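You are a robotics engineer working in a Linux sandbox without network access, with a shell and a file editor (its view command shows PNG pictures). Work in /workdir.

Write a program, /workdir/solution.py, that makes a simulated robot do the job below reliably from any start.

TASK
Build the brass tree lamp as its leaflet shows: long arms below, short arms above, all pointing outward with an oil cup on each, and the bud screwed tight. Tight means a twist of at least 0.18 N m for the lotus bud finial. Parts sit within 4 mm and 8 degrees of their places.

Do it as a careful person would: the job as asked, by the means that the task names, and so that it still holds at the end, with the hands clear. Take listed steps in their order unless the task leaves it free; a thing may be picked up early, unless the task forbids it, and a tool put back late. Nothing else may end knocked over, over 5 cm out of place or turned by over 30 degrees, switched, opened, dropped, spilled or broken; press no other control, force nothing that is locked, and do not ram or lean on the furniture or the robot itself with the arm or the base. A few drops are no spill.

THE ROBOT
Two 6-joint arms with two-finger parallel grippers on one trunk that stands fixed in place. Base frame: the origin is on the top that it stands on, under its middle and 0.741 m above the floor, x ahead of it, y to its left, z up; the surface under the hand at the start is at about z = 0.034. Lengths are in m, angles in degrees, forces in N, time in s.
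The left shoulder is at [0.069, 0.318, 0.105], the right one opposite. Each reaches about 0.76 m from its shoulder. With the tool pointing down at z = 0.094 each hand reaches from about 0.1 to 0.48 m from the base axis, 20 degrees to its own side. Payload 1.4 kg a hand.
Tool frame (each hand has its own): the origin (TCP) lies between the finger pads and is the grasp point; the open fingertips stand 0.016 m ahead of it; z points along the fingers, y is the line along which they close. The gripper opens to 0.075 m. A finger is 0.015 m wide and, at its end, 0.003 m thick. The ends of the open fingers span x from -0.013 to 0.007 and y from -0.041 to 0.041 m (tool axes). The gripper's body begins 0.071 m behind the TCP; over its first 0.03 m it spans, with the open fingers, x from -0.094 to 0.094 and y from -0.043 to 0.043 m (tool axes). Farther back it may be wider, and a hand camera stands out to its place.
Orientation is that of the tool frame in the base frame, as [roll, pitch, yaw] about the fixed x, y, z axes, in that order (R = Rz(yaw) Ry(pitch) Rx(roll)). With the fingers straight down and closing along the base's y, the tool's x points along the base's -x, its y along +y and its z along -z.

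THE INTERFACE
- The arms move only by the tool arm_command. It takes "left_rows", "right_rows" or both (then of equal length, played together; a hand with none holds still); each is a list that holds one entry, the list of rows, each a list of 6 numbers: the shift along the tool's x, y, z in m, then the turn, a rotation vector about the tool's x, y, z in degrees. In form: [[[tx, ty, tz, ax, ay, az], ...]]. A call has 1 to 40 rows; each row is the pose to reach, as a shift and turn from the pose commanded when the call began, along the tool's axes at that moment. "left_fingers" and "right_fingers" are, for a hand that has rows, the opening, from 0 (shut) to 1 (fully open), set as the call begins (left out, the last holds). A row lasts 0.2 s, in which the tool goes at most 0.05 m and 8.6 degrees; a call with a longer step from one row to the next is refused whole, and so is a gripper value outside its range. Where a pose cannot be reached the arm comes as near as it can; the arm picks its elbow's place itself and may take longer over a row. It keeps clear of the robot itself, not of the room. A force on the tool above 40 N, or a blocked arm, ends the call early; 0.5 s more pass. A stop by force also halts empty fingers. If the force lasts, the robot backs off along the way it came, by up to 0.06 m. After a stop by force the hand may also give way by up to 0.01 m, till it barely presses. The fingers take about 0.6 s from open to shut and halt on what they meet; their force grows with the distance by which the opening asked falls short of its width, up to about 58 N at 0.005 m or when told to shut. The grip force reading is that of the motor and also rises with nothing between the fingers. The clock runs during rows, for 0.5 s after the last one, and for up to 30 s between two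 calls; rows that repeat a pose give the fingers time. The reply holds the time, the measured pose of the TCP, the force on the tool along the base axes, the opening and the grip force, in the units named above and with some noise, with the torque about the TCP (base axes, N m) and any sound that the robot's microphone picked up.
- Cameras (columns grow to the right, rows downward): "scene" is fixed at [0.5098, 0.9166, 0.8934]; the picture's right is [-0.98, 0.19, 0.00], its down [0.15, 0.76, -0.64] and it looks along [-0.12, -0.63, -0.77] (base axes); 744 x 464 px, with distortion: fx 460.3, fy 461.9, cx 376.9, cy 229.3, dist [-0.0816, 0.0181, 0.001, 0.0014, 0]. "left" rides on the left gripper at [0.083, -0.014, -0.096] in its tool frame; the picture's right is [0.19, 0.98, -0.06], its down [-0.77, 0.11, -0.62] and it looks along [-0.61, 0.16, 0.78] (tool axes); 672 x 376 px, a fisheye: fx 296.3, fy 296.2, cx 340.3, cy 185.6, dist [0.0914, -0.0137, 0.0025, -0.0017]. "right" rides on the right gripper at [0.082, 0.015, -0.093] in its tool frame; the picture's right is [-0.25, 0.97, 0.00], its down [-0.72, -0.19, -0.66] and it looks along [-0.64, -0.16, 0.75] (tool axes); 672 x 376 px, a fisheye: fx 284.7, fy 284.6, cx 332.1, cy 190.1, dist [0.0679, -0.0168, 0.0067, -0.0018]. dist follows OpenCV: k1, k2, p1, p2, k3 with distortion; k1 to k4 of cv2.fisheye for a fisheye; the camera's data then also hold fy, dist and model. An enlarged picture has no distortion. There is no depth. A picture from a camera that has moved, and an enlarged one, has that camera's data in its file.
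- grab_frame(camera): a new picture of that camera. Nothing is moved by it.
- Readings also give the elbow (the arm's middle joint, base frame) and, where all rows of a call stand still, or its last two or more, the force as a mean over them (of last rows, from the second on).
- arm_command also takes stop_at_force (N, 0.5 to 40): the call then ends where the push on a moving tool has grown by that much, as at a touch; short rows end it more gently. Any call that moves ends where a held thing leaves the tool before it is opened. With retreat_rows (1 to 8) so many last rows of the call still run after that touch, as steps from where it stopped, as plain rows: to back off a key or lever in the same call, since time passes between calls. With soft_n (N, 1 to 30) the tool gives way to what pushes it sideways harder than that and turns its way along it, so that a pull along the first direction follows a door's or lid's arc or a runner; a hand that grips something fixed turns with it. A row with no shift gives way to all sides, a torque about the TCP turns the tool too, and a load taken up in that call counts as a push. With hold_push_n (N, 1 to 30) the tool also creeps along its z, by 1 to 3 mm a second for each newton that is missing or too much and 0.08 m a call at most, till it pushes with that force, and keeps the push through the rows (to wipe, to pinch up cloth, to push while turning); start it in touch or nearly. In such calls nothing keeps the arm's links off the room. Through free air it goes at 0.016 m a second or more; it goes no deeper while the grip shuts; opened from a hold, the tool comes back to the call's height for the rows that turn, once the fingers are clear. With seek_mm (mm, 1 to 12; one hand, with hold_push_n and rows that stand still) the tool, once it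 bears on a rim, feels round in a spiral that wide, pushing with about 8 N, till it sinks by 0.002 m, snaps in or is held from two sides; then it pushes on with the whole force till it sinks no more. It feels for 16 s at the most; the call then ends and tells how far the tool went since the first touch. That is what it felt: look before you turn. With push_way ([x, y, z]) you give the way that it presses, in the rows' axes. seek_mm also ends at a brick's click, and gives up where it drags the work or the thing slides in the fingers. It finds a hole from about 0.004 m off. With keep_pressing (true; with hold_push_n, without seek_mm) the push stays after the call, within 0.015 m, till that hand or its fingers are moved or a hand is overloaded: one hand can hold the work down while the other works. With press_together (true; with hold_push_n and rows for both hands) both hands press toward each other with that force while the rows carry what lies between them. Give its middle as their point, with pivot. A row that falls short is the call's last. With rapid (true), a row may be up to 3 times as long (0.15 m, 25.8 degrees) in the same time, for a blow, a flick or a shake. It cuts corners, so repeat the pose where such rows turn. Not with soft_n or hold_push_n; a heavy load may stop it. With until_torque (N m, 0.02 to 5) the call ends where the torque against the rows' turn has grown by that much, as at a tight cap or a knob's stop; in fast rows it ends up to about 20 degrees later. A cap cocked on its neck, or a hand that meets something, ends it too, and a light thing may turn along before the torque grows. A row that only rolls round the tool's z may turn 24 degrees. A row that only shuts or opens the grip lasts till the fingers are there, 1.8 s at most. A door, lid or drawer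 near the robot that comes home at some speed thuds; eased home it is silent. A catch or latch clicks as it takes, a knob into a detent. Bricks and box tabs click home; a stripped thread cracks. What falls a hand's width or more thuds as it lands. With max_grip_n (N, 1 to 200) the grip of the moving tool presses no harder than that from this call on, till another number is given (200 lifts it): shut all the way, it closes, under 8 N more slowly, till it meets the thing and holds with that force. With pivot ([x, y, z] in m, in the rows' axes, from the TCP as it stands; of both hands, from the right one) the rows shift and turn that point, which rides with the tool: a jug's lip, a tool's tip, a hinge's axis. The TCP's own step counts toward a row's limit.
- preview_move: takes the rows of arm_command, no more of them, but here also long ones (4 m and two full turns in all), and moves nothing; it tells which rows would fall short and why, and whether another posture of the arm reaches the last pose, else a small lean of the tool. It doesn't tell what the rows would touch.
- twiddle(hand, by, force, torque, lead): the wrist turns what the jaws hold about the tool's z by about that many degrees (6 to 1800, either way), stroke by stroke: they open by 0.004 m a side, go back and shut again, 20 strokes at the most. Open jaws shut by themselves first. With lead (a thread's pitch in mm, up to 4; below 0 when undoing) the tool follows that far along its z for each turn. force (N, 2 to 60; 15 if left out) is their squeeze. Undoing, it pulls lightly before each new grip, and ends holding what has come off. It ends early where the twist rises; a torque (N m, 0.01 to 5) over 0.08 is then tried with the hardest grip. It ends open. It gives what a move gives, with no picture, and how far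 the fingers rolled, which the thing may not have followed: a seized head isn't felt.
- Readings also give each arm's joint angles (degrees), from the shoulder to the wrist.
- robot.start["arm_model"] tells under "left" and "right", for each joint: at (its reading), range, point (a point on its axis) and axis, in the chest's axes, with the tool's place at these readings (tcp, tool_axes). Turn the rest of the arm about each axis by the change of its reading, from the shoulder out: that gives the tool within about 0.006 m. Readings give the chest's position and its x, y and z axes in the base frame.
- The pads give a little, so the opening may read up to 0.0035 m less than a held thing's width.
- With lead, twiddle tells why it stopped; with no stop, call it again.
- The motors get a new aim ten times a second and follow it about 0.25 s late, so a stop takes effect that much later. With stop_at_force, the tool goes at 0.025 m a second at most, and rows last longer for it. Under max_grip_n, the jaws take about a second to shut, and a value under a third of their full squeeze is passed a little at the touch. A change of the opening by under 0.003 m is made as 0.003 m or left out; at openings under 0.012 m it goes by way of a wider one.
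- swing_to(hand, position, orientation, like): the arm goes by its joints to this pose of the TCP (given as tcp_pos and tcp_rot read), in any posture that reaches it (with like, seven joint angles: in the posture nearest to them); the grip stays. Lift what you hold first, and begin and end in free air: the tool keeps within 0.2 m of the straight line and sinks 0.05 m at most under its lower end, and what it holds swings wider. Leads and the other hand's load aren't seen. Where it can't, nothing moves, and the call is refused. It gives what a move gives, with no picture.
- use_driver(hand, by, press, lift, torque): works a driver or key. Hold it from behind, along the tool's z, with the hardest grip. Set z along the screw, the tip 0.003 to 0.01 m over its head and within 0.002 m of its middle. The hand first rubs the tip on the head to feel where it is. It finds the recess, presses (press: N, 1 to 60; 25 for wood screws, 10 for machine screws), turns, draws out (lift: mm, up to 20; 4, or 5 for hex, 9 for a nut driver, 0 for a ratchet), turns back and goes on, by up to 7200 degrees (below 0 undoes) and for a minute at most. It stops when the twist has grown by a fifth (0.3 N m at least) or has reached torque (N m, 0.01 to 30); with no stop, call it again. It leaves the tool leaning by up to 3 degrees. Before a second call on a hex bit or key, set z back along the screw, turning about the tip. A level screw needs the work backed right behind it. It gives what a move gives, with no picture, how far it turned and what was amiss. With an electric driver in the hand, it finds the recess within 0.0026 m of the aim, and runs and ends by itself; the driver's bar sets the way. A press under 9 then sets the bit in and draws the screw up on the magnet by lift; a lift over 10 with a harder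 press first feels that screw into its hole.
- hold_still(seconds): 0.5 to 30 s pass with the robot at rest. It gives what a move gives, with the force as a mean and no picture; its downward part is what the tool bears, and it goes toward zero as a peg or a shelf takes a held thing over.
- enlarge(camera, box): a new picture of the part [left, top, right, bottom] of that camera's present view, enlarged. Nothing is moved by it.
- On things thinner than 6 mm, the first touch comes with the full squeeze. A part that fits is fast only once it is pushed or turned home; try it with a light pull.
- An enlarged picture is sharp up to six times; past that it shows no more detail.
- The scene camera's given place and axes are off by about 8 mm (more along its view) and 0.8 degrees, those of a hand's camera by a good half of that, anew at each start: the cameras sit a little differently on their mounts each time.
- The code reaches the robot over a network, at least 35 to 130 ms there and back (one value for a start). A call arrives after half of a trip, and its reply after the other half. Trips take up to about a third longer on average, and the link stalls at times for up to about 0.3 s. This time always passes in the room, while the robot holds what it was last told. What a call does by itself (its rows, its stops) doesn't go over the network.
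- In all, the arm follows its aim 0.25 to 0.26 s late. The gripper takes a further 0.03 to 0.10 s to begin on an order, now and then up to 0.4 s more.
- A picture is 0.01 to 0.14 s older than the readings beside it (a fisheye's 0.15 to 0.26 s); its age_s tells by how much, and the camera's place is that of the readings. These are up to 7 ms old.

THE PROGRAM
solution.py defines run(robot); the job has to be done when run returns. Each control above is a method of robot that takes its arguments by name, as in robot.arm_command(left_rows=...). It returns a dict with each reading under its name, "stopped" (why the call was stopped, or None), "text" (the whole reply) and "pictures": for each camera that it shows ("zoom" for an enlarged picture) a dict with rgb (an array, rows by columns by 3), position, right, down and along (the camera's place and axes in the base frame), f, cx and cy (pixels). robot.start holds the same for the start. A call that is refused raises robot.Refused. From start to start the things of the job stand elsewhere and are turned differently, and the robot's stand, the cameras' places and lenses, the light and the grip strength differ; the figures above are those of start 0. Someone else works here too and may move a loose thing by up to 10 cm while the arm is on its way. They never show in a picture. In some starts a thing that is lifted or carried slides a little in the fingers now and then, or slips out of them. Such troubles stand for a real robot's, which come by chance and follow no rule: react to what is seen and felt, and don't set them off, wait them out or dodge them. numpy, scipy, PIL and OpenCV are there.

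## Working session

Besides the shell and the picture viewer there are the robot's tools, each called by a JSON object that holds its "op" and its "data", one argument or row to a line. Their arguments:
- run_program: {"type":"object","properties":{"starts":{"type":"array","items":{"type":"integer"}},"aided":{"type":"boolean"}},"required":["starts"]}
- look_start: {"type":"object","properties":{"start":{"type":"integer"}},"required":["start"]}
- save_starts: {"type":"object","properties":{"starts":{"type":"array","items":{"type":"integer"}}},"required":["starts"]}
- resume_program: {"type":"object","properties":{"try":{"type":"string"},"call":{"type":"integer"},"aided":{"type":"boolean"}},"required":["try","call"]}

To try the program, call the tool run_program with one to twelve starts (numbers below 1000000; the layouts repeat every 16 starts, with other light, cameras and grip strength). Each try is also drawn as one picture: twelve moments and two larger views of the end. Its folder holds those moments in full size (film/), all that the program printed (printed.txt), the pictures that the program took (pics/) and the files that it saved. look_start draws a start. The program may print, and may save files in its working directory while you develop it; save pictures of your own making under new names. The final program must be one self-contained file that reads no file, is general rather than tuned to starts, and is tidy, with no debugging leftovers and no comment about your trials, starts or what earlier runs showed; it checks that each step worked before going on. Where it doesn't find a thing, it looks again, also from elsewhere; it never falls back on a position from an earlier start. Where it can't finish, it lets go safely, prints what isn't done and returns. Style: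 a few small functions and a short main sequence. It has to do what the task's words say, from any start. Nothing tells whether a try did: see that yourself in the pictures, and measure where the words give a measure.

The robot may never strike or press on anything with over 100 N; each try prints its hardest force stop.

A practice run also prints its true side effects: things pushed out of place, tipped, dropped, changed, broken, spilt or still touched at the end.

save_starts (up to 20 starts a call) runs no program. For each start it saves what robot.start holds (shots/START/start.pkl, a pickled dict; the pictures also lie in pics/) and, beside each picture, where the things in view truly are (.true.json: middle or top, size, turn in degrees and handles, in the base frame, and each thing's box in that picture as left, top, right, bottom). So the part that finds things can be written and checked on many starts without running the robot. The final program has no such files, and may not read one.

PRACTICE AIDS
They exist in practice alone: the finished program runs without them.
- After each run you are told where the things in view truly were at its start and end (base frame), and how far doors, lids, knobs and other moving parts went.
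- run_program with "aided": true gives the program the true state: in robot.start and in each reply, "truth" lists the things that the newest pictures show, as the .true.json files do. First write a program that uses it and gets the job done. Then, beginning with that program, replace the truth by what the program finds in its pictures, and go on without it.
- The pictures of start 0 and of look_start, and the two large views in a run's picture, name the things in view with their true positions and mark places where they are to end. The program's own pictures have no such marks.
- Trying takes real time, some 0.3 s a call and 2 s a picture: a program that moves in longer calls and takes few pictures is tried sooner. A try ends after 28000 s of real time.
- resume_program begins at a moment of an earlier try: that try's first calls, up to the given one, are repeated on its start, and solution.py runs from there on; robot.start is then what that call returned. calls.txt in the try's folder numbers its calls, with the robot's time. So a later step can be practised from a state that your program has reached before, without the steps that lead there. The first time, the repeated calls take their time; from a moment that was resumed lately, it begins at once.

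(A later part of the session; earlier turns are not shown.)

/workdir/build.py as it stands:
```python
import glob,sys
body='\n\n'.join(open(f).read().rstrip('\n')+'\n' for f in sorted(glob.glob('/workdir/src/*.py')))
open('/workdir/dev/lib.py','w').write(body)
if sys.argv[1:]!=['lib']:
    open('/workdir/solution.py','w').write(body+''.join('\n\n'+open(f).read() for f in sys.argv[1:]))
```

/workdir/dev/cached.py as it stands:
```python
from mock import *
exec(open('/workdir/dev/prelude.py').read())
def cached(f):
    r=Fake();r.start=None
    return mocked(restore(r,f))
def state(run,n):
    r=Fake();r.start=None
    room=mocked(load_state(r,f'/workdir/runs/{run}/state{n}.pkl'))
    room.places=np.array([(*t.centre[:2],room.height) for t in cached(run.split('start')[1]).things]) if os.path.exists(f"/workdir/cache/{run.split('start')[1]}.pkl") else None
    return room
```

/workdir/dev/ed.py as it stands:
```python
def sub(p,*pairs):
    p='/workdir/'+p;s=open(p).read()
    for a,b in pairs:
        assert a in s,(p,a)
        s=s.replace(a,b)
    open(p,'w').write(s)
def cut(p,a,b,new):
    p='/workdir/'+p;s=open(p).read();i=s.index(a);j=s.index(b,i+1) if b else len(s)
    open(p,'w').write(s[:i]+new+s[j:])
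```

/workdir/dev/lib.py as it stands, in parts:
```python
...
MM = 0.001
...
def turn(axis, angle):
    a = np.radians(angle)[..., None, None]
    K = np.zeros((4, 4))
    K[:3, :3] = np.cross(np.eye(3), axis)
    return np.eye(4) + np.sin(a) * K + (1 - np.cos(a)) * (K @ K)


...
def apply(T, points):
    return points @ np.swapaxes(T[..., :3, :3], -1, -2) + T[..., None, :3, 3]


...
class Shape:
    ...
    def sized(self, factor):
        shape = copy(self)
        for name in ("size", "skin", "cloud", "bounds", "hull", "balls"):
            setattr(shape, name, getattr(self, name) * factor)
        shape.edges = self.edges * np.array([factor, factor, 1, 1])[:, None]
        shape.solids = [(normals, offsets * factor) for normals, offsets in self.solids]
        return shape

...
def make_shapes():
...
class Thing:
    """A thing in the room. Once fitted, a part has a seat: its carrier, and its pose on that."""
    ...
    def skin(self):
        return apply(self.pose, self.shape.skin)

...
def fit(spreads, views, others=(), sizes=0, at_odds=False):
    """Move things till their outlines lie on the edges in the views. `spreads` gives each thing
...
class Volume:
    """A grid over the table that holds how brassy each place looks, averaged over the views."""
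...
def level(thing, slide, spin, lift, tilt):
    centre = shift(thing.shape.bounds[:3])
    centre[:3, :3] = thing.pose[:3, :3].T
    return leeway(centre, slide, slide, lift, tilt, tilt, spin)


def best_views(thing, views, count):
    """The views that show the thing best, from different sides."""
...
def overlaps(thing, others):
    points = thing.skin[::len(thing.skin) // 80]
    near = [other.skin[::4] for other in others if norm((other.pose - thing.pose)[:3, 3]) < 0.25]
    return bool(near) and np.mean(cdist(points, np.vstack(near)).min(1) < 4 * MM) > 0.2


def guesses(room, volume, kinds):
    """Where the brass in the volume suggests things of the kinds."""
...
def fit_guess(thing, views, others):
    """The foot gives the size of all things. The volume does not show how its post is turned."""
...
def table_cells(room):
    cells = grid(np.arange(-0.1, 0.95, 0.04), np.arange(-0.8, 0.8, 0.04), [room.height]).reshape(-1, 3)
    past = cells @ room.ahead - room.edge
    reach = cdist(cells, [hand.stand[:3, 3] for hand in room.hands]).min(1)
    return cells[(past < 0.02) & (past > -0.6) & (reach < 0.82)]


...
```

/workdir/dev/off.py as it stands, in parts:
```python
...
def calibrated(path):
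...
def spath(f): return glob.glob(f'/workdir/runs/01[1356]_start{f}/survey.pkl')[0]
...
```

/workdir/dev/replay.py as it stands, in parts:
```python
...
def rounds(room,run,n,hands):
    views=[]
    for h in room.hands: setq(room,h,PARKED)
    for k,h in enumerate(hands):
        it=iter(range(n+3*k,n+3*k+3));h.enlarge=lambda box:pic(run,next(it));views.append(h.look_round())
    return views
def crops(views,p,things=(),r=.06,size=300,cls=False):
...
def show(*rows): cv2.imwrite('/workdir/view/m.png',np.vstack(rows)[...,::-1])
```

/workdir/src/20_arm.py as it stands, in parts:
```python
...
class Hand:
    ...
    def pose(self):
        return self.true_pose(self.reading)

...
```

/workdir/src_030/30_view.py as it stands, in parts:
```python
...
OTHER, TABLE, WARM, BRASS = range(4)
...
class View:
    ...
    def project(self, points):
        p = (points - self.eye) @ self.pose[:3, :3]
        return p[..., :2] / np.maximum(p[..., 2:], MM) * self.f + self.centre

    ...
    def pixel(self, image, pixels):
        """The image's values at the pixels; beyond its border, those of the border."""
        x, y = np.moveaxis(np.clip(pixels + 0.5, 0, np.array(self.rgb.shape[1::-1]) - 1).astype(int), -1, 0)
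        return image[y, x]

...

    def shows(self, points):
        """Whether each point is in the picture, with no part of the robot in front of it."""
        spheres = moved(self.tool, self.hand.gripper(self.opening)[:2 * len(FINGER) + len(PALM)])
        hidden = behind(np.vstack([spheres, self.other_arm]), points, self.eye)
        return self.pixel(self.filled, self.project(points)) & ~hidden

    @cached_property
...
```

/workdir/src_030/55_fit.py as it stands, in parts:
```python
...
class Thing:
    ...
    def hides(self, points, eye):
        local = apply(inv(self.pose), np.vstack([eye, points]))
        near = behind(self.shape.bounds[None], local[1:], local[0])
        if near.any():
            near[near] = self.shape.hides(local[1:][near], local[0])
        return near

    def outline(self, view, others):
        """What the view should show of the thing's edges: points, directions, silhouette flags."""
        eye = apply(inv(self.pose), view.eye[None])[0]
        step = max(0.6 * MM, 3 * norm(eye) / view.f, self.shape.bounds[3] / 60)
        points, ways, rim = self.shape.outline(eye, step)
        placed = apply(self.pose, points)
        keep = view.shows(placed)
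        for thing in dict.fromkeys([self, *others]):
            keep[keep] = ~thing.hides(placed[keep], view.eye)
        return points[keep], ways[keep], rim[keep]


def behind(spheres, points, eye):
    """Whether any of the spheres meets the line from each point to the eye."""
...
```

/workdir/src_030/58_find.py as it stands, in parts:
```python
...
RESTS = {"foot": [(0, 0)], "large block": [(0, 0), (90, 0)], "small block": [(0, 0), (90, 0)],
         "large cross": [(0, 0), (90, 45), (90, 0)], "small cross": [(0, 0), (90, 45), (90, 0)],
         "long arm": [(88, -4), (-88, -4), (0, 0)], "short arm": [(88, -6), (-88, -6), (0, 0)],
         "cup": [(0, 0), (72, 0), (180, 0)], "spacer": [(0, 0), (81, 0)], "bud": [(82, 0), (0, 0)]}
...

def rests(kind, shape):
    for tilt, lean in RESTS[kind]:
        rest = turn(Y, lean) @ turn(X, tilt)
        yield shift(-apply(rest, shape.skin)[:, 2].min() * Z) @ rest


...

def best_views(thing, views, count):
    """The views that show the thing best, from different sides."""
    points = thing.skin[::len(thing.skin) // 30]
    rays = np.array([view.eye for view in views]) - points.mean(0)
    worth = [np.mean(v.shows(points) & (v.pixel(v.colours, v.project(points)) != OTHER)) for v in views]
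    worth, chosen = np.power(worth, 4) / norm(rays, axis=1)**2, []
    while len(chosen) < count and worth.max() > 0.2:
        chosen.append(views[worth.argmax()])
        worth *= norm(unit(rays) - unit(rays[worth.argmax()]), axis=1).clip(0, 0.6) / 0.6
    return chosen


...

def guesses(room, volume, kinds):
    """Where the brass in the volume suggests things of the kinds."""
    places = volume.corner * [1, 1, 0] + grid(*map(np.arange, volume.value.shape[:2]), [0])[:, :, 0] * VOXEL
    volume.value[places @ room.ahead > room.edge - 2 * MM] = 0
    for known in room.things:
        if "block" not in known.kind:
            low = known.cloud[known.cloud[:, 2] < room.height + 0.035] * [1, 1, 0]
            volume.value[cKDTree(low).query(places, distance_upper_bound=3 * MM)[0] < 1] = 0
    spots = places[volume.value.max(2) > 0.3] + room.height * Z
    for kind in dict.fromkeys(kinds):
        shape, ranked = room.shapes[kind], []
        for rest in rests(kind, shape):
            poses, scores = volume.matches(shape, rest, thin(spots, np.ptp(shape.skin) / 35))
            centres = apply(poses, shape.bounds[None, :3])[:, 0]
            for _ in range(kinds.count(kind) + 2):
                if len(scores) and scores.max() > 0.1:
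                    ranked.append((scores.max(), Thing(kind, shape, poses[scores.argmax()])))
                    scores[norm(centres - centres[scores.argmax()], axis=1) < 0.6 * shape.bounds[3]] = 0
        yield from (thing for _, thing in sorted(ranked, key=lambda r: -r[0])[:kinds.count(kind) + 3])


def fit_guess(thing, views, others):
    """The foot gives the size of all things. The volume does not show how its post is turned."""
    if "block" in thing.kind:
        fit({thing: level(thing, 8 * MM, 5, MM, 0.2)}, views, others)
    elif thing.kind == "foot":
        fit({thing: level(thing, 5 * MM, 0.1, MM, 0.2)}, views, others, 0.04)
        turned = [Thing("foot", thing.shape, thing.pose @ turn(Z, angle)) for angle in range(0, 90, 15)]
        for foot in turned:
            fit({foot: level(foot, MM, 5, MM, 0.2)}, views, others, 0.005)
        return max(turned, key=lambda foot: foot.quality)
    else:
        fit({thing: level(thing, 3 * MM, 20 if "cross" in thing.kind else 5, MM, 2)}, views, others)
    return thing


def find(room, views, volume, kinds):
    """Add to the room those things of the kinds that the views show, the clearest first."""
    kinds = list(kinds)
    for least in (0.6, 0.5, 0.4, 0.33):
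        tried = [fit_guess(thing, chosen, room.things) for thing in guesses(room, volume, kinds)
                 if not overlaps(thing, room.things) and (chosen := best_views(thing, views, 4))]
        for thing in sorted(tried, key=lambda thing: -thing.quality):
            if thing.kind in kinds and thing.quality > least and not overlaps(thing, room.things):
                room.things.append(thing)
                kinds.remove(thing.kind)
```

View /workdir/view/m.png

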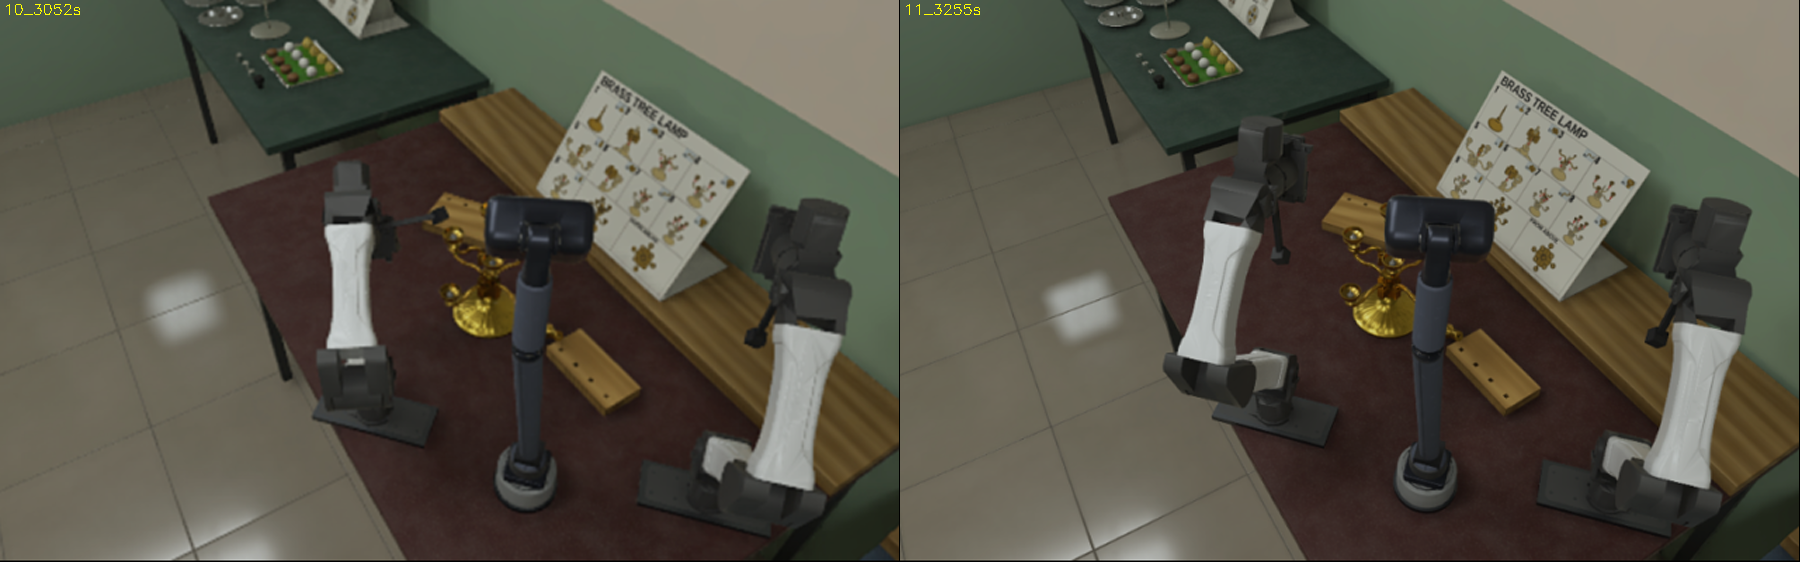

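```bash
cd /workdir/dev && export OMP_NUM_THREADS=1 && python3 - <<'E'
from ed import *
sub('dev/replay.py',("it=iter(range(n+3*k,n+3*k+3))","it=iter(sorted(int(f.split('_')[0]) for f in os.listdir(f'/workdir/runs/{run}/pics') if f.endswith('zoom.json'))[n+3*k:])"))
E
cat > /tmp/a.py <<'E'
from replay import *
run='030_start18';room=state(run,45);L,R=room.hands
bud=[t for t in room.things if t.kind=='bud'][0];print(bud.centre);room.things.remove(bud)
views=rounds(room,run,-60,[L]*10+[R]*10)
cells=table_cells(room);vol=Volume(room,views,cells)
gs=list(guesses(room,vol,['bud']));rows=[]
for t in gs:
    ch=best_views(t,views,4);o=overlaps(t,room.things);c=t.centre
    if ch: fit_guess(t,ch,room.things)
    print(c,t.centre,t.quality,o,overlaps(t,room.things),len(ch))
for t in room.things:
    if 'block' in t.kind or t.kind=='foot': print(t.kind,t.centre)
t=gs[0];ch=best_views(t,views,5);show(crops(ch,t.centre,[t],.08),crops(ch,t.centre,[],.08,cls=True))
E
PYTHONPATH=. python3 /tmp/a.py
```

```text
Traceback (most recent call last):
  File "/tmp/a.py", line 1, in <module>
    from replay import *
  File "/workdir/dev/replay.py", line 1, in <module>
    from cached import *
  File "/workdir/dev/cached.py", line 1, in <module>
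    from mock import *
  File "/workdir/dev/mock.py", line 1, in <module>
    from off import *
  File "/workdir/dev/off.py", line 3, in <module>
    import lib
  File "/workdir/dev/lib.py", line 9, in <module>
    import cv2
ModuleNotFoundError: No module named 'cv2'
```

```bash
cd /workdir/dev && export OMP_NUM_THREADS=1 && python3 - < /tmp/a.py
```

```text
[0.23 0.01 0.2 ]
[0.34 0.03 0.01] [0.34 0.03 0.01] 0.22636103151862463 False False 4
[0.33 0.02 0.03] [0.33 0.02 0.03] 0.15654205607476634 False False 4
[0.35 0.04 0.01] [0.35 0.04 0.01] 0.13538461538461538 False False 4
[0.39 0.08 0.03] [0.38 0.09 0.03] 0.0989010989010989 False False 4
foot [0.37 0.17 0.08]
small block [ 0.27 -0.07  0.  ]
large block [0.63 0.29 0.  ]
```

View /workdir/view/m.png

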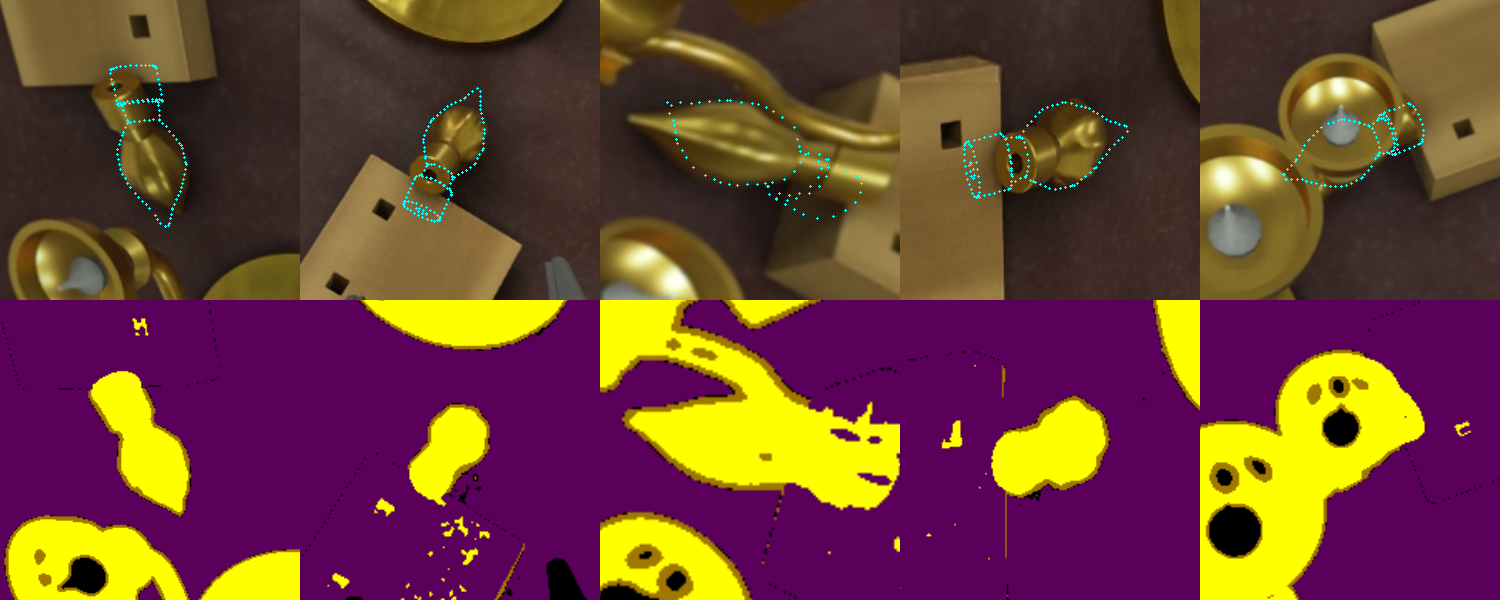

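```bash
cd /workdir/dev && export OMP_NUM_THREADS=1 && cat t_all.py all.sh && python3 - <<'E'
from ed import *
sub('src/58_find.py',
('''def best_views(thing, views, count):''','''def best_views(thing, views, others):'''),
('''    worth = [np.mean(v.shows(points) & (v.pixel(v.colours, v.project(points)) != OTHER)) for v in views]
''','''    worth = [np.mean(v.shows(points, others) & (v.pixel(v.colours, v.project(points)) != OTHER)) for v in views]
'''),
('len(chosen) < count and','len(chosen) < 4 and'),
('def fit_guess(thing, views, others):','def fit_guess(thing, views, others, lean):'),
('20 if "cross" in thing.kind else 5, MM, 2)}','20 if "cross" in thing.kind else max(lean, 5), lean / 2 * MM, lean)}'),
('for least in (0.6, 0.5, 0.4, 0.33):','for least, lean in ((0.6, 2), (0.6, 14), (0.5, 2), (0.5, 14), (0.4, 5), (0.33, 2)):'),
('fit_guess(thing, chosen, room.things) for','fit_guess(thing, chosen, room.things, lean) for'),
('best_views(thing, views, 4))]','best_views(thing, views, room.things))]'))
sub('src/30_view.py',
('''    def shows(self, points):
        """Whether each point is in the picture, with no part of the robot in front of it."""''','''    def shows(self, points, things=()):
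        """Whether each point is in the picture, with neither the robot nor these things before it."""'''),
('''        hidden = behind(np.vstack([spheres, self.other_arm]), points, self.eye)
        return self.pixel(self.filled, self.project(points)) & ~hidden
''','''        shown = ~behind(np.vstack([spheres, self.other_arm]), points, self.eye)
        shown &= self.pixel(self.filled, self.project(points))
        for thing in things:
            shown[shown] = ~thing.hides(points[shown], self.eye)
        return shown
'''))
sub('src/55_fit.py',
('''        placed = apply(self.pose, points)
        keep = view.shows(placed)
        for thing in dict.fromkeys([self, *others]):
            keep[keep] = ~thing.hides(placed[keep], view.eye)
''','''        keep = view.shows(apply(self.pose, points), dict.fromkeys([self, *others]))
'''))
E
grep -n "shows(" ../src/*; cd ..; python3 build.py lib; cd dev; cat > /tmp/a.py <<'E'
from replay import *
run='030_start18';rows=[]
for n,hs in ((-60,'L'*10+'R'*10),(-120,'L'*10+'R'*10),(-315,'L'*5)):
    room=state(run,45);L,R=room.hands
    bud=[t for t in room.things if t.kind=='bud'][0];room.things.remove(bud)
    views=rounds(room,run,n,[dict(L=L,R=R)[c] for c in hs])
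    cells=table_cells(room);t0=time.time()
    if len(hs)==5: cells=cells[norm((cells-bud.centre)[:,:2],axis=1)<.2]
    find(room,views,Volume(room,views,cells),['bud']);t=room.things[-1];print(t.kind,t.quality,t.centre,t.pose[:3,2],time.time()-t0)
    ch=best_views(t,views,room.things[:-1]);rows.append(crops((ch*4)[:4],t.centre,[t],.06,220))
show(*rows)
E
python3 - < /tmp/a.py
```

```text
from off import *
np.set_printoptions(precision=1)
for f in sys.argv[1:]:
    p=spath(f);t0=time.process_time()
    room,views,truth=calibrated(p);room.shapes=make_shapes()
    s=truth[0]['size'][2]/.184;refine_shelf(room,views)
    vol=Volume(room,views,table_cells(room))
    find(room,views,vol,['foot']);k=room.things[0].shape.size;room.shapes={n:sh.sized(k) for n,sh in room.shapes.items()}
    find(room,views,vol,['large block','small block'])
    find(room,views,Volume(room,views,table_cells(room)),PARTS)
    K=PARTS+['large block','small block','foot']
    for t in room.things: K.remove(t.kind)
    print(f,'%.3f'%(k/s),K,' '.join(f'{t.kind}{t.quality:.2f}' for t in room.things if t.quality<.6),'%.0fs'%(time.process_time()-t0),'up',[round(t.quality,2) for t in room.things if 'arm' in t.kind and t.pose[2,2]>.9])
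    pickle.dump([(t.kind,t.pose,t.shape.size) for t in room.things],open(p.replace('survey','things'),'wb'))
#!/bin/bash
# usage: all.sh script.py  -> runs over all surveyed starts in two processes
export OMP_NUM_THREADS=1 OPENBLAS_NUM_THREADS=1
python3 $1 ${A:-6 12 16 17 18 19 20 21} > /tmp/o1 2>&1 & python3 $1 ${B:-23 24 26 27 29 30 31} > /tmp/o2 2>&1; wait; tail -c 3500 /tmp/o1; tail -c 3500 /tmp/o2
../src/30_view.py:92:    def shows(self, points, things=()):
../src/55_fit.py:34:        keep = view.shows(apply(self.pose, points), dict.fromkeys([self, *others]))
../src/58_find.py:77:    worth = [np.mean(v.shows(points, others) & (v.pixel(v.colours, v.project(points)) != OTHER)) for v in views]
long arm 0.0 [0.4  0.23 0.09] [0.02 0.03 1.  ] 12.569455623626709
bud 0.7453416149068323 [0.34 0.03 0.01] [ 0.59  0.65 -0.49] 10.426238536834717
bud 0.35260115606936415 [0.34 0.03 0.01] [0.45 0.88 0.14] 3.8250153064727783
```

View /workdir/view/m.png

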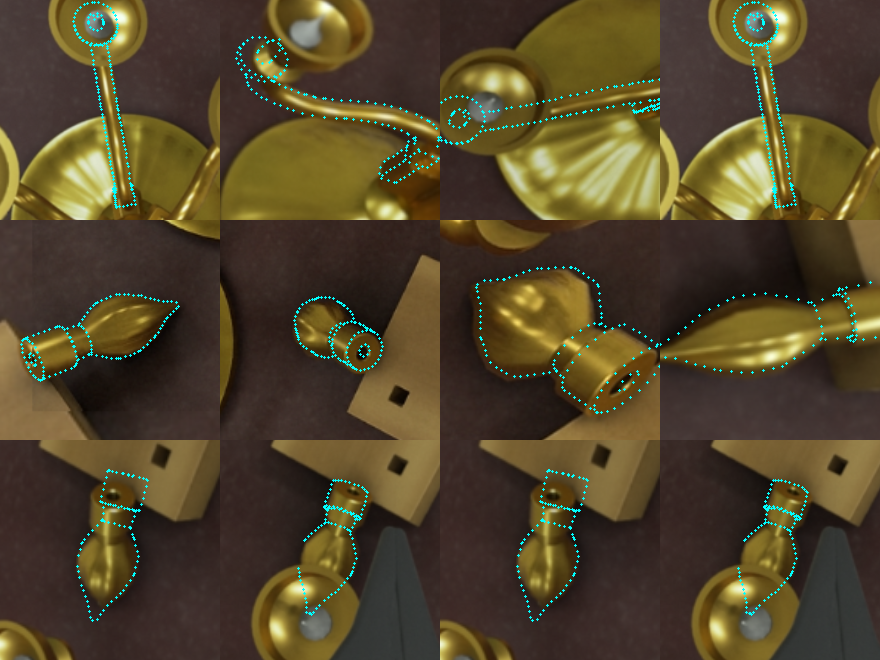

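```bash
cd /workdir/dev && export OMP_NUM_THREADS=1 && python3 - <<'E'
from ed import *
sub('src/58_find.py',
('''def rests(kind, shape):
    for tilt, lean in RESTS[kind]:
        rest = turn(Y, lean) @ turn(X, tilt)
''','''def rests(kind, shape, lean=0):
    """Poses in which a thing lies on the table, or leans by that much on something else."""
    for (x, y), (dx, dy) in product(RESTS[kind], {(lean, 0), (-lean, 0), (0, lean), (0, -lean)}):
        rest = turn(Y, y + dy) @ turn(X, x + dx)
'''),
('def guesses(room, volume, kinds):','def guesses(room, volume, kinds, lean):'),
('in rests(kind, shape):\n            poses','in rests(kind, shape, lean):\n            poses'),
('else max(lean, 5), lean / 2 * MM, lean)}','else 5, (1 + lean / 8) * MM, 2 + lean / 4)}'),
('((0.6, 2), (0.6, 14), (0.5, 2), (0.5, 14), (0.4, 5), (0.33, 2))','((0.6, 0), (0.6, 14), (0.55, 30), (0.5, 0), (0.45, 20), (0.36, 0))'),
('''        tried = [fit_guess(thing, chosen, room.things, lean) for thing in guesses(room, volume, kinds)
''','''        tried = [fit_guess(thing, chosen, room.things, lean) for thing in guesses(room, volume, kinds, lean)
'''))
E
cd ..; python3 build.py lib; cd dev; python3 - < /tmp/a.py; timeout 540 ./all.sh t_all.py
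```

```text
bud 0.7359307359307359 [0.34 0.03 0.01] [ 0.59  0.65 -0.48] 10.321285724639893
bud 0.7202505219206681 [0.34 0.03 0.01] [ 0.59  0.65 -0.48] 10.9700448513031
bud 0.7005813953488372 [0.34 0.03 0.01] [ 0.59  0.67 -0.45] 2.3429646492004395
6 0.995 []  36s up [np.float64(0.75)]
12 1.000 []  31s up []
16 1.002 [] long arm0.52 40s up []
17 0.998 []  36s up [np.float64(0.82)]
18 1.001 []  35s up []
19 1.000 []  36s up []
20 1.001 []  30s up [np.float64(0.78)]
21 0.997 [] small cross0.49 36s up []
23 1.002 []  42s up []
24 1.001 [] large cross0.59 39s up [np.float64(0.79)]
26 1.003 []  36s up []
27 1.000 []  33s up [np.float64(0.8)]
29 0.997 []  35s up []
30 0.999 [] large cross0.58 34s up [np.float64(0.72)]
31 1.001 [] large cross0.56 38s up [np.float64(0.67)]
```

```bash
cd /workdir/dev && export OMP_NUM_THREADS=1 && cat mkcache.py; python3 - <<'E'
from replay import *
rows=[]
for f,kind in (('16','long arm'),('21','small cross'),('31','large cross'),('30','large cross')):
    p=spath(f);room,views,truth=calibrated(p);sh=make_shapes()
    ts=[Thing(k,sh[k].sized(s),T) for k,T,s in pickle.load(open(p.replace('survey','things'),'rb'))];res=[]
    for t in ts:
        if t.kind==kind:
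            o=[u for u in ts if u is not t];ch=best_views(t,views,o);c=copy(t);fit({c:level(t,.3*MM,.3,.3*MM,.3)},ch,o);res.append((c.quality,t,ch))
    q,t,ch=min(res,key=first);print(q,t.centre);rows.append(crops((ch*4)[:4],t.centre,[t],.07 if 'arm' in kind else .045,260))
show(*rows)
E
```

```text
from off import *
for f in sys.argv[1:]:
    room,views=furnished(f)
    pickle.dump(dict(height=room.height,ahead=room.ahead,edge=room.edge,size=room.size,things=[(t.kind,t.pose) for t in room.things],hands=[(h.errors,h.grey,h.table_hue) for h in room.hands],start={k:(v if k!='pictures' else v) for k,v in room.robot.start.items()}),open(f'/workdir/cache/{f}.pkl','wb'))
0.42836879432624114 [0.51 0.4  0.01]
0.5017421602787456 [0.08 0.17 0.01]
0.5181347150259067 [0.31 0.43 0.01]
0.5569620253164557 [0.15 0.36 0.01]
```

View /workdir/view/m.png

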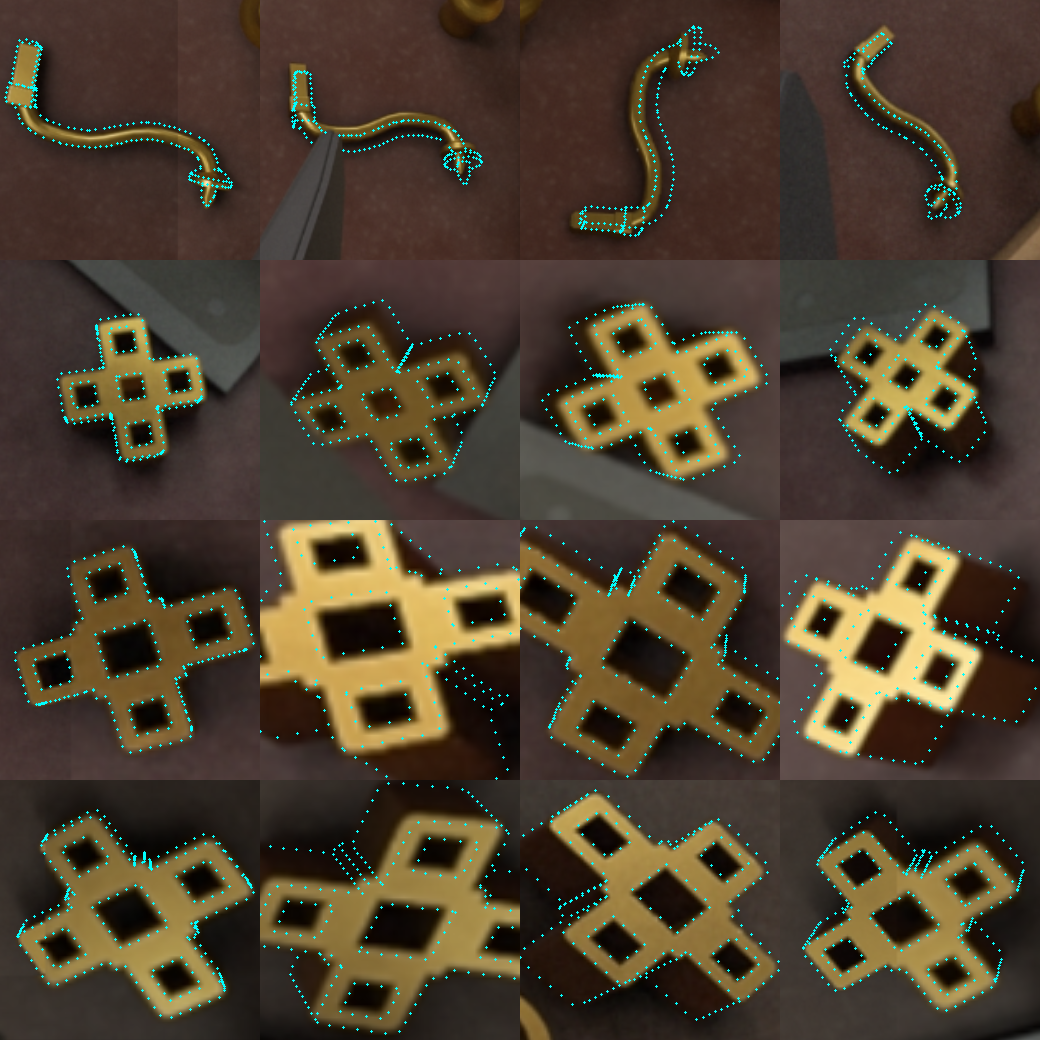

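```bash
cd /workdir/dev && export OMP_NUM_THREADS=1 && python3 - <<'E'
from replay import *
np.set_printoptions(precision=4)
p=spath('16');room,views,truth=calibrated(p);sh=make_shapes()
ts=[Thing(k,sh[k].sized(s),T) for k,T,s in pickle.load(open(p.replace('survey','things'),'rb'))]
print(room.height)
for t in ts+cached(16).things:
    if t.kind=='long arm': print(t.centre,t.pose[2,:3],t.skin[:,2].min()-room.height)
t=min(ts,key=lambda t:norm(t.centre-[.51,.4,0]));o=[u for u in ts if u is not t];ch=best_views(t,views,o)
print([(v.hand.name,v.eye) for v in ch])
for k in range(4):
    c=copy(t);fit({c:level(t,3*MM,5,(1+k)*MM,2+k)},ch,o);print(c.quality,c.centre,c.pose[2,:3],c.skin[:,2].min()-room.height)
E
```

```text
-0.0013713176750793751
[0.616  0.1569 0.0067] [0.0428 0.9978 0.0512] 0.0007455818536716238
[0.5122 0.4019 0.0068] [0.0525 0.9975 0.0474] 0.0006503751544265726
[0.7443 0.2461 0.0068] [0.0415 0.9979 0.0507] 0.0007677844993373814
[0.6304 0.5722 0.0066] [0.0574 0.9972 0.0478] 0.0002307805255675555
[0.616  0.1569 0.0067] [0.042  0.9976 0.0555] 0.000736475639967885
[0.744  0.2459 0.007 ] [0.0409 0.9976 0.0555] 0.0009639543481331117
[0.513  0.4076 0.0064] [0.0467 0.9979 0.0444] 0.0004343829595354989
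[0.6281 0.5729 0.0064] [0.0548 0.9975 0.0449] 0.00017000868147906863
[('left', array([0.5164, 0.4281, 0.3786])), ('left', array([0.3414, 0.3208, 0.3886])), ('left', array([0.3557, 0.5967, 0.3898])), ('right', array([0.3236, 0.1724, 0.4137]))]
0.6916548797736917 [0.5119 0.4014 0.0068] [0.0541 0.997  0.0547] 0.00044674073728217254
0.7065527065527065 [0.5119 0.4013 0.0067] [0.0512 0.9968 0.0614] 0.000248703245883082
0.6983240223463687 [0.5119 0.4014 0.0067] [0.0519 0.997  0.058 ] 0.00038067368908627957
0.6153846153846154 [0.5147 0.4072 0.0043] [0.0441 0.9977 0.0516] -0.0016362813405943794
```

```bash
cd /workdir/dev && export OMP_NUM_THREADS=1 && cat fits.py; for r in 16 17 18 20 21 23; do grep -v TEXT ../runs/030_start$r/log.txt | grep -B9 "SETBACK the .* \(is not where\|has moved\)" | grep -v fingers | awk -v r=$r '/fit/{f=f" "$2":"$(NF>0?($3=="cup"||$3=="bud"||$3=="spacer"?4:5):1)} /pick|drag|insert|glide|hand_over/{if(!/fit/)w=$2" "$3} /SETBACK/{print r,w,f,$4,$5,$6,$7;f=""}'; done
```

```text
"""python3 fits.py RUN n1 n2 ... [-full]: overlays of traced fits"""
from off import *
BASE=make_shapes()
def thing(p): return Thing(p[0],BASE[p[0]].sized(p[2]),p[1])
def loadfit(run,n):
    pre,post,others,vs=pickle.load(open(glob.glob(f'/workdir/runs/{run}/fit{n}.pkl')[0],'rb'))
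    views=[]
    for d in vs:
        v=View.__new__(View);h=Hand.__new__(Hand);h.mount,h.palm,h.grey,h.table_hue=d['hand'];h.name=d['name']
        v.__dict__.update(d,hand=h,rgb=cv2.imdecode(d['rgb'],1));views.append(v)
    return {thing(p):s for p,s in pre},post,[thing(p) for p in others],views
if __name__=='__main__':
    full='-full' in sys.argv;ims=[]
    for a in sys.argv[1:]:
        if a[0]=='-': continue
        if '_' in a: run=a;continue
        sp,post,others,views=loadfit(run,a)
        if '-refit' in sys.argv:
            pre=[t.pose for t in sp];fit(sp,views,others)
            print(a,*[f'{t.kind} q{t.quality:.2f} {(t.pose-p)[:3,3]*1e3} {unscrew(t.pose@inv(p))[3:]}' for t,p in zip(sp,pre)],*[unscrew(inv(v.pose)@v.fitted)*[1e3,1e3,1e3,1,1,1] for v in views[1:]])
        else:
            for t,(T,q) in zip(sp,post): t.pose=T
        for v in views:
            im=overlay(v,[] if '-bare' in sys.argv else list(sp),others,crop=not full,size=480);cv2.putText(im,f'{a} {v.hand.name}',(4,16),0,.6,(255,255,255),2);ims.append(im)
    show(ims,min(len(ims),4),480)
16 drag left  fit1:q0.89 long arm has moved
16 glide let_go  fit126:q0.11 fit127:q0.17 fit128:q0.23 fit129:q0.02 fit130:q0.28 fit131:q0.34 short arm is not
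17 glide pick  fit2:q0.00 fit3:q0.00 fit4:q0.00 fit5:q0.00 fit6:q0.00 fit7:q0.00 cup is not where
18 glide let_go  fit36:q0.42 fit37:q0.34 fit38:q0.33 fit39:q0.35 fit40:q0.31 fit41:q0.28 fit42:q0.39 long arm is not
18 drag left  fit71:q0.30 fit72:q0.34 fit73:q0.37 fit74:q0.37 fit75:q0.40 fit76:q0.40 long arm is not
18 glide pick  fit79:q0.84 fit80:q0.91 long arm has moved
20 glide pick  fit158:q0.35 fit159:q0.28 fit160:q0.36 fit161:q0.24 fit162:q0.22 fit163:q0.29 bud is not where
21 drag left  fit10:q0.97 cup has moved 
21 glide pick  fit84:q0.00 fit85:q0.00 fit86:q0.00 fit87:q0.00 fit88:q0.00 fit89:q0.00 cup is not where
21 glide pick  fit107:q0.00 fit108:q0.00 fit109:q0.00 fit110:q0.00 fit111:q0.00 fit112:q0.00 cup is not where
21 pick left  fit198:q0.01 fit199:q0.01 fit200:q0.02 fit201:q0.02 fit202:q0.13 fit203:q0.13 cup is not where
21 drag left  fit220:q0.97 cup has moved 
23 drag left  fit9:q0.87 fit10:q0.22 fit11:q0.86 long arm has moved
23 insert left  fit15:q0.87 fit16:q0.47 fit17:q0.64 fit18:q0.88 fit19:q0.86 fit20:q0.86 fit21:q0.86 foot is not where
23 drag left  fit48:q0.72 fit49:q0.78 fit50:q0.84 long arm has moved
23 glide pick  fit63:q0.00 fit64:q0.00 fit65:q0.00 fit66:q0.00 fit67:q0.00 fit68:q0.00 cup is not where
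23 glide pick  fit84:q0.00 fit85:q0.00 fit86:q0.00 fit87:q0.00 fit88:q0.00 fit89:q0.00 cup is not where
```

```bash
cd /workdir/dev && export OMP_NUM_THREADS=1 && python3 fits.py 030_start17 1 2 030_start21 84 107 030_start23 63 84 030_start20 157 158 030_start18 71 76 030_start16 131 -full
```

```text
(no output)
```

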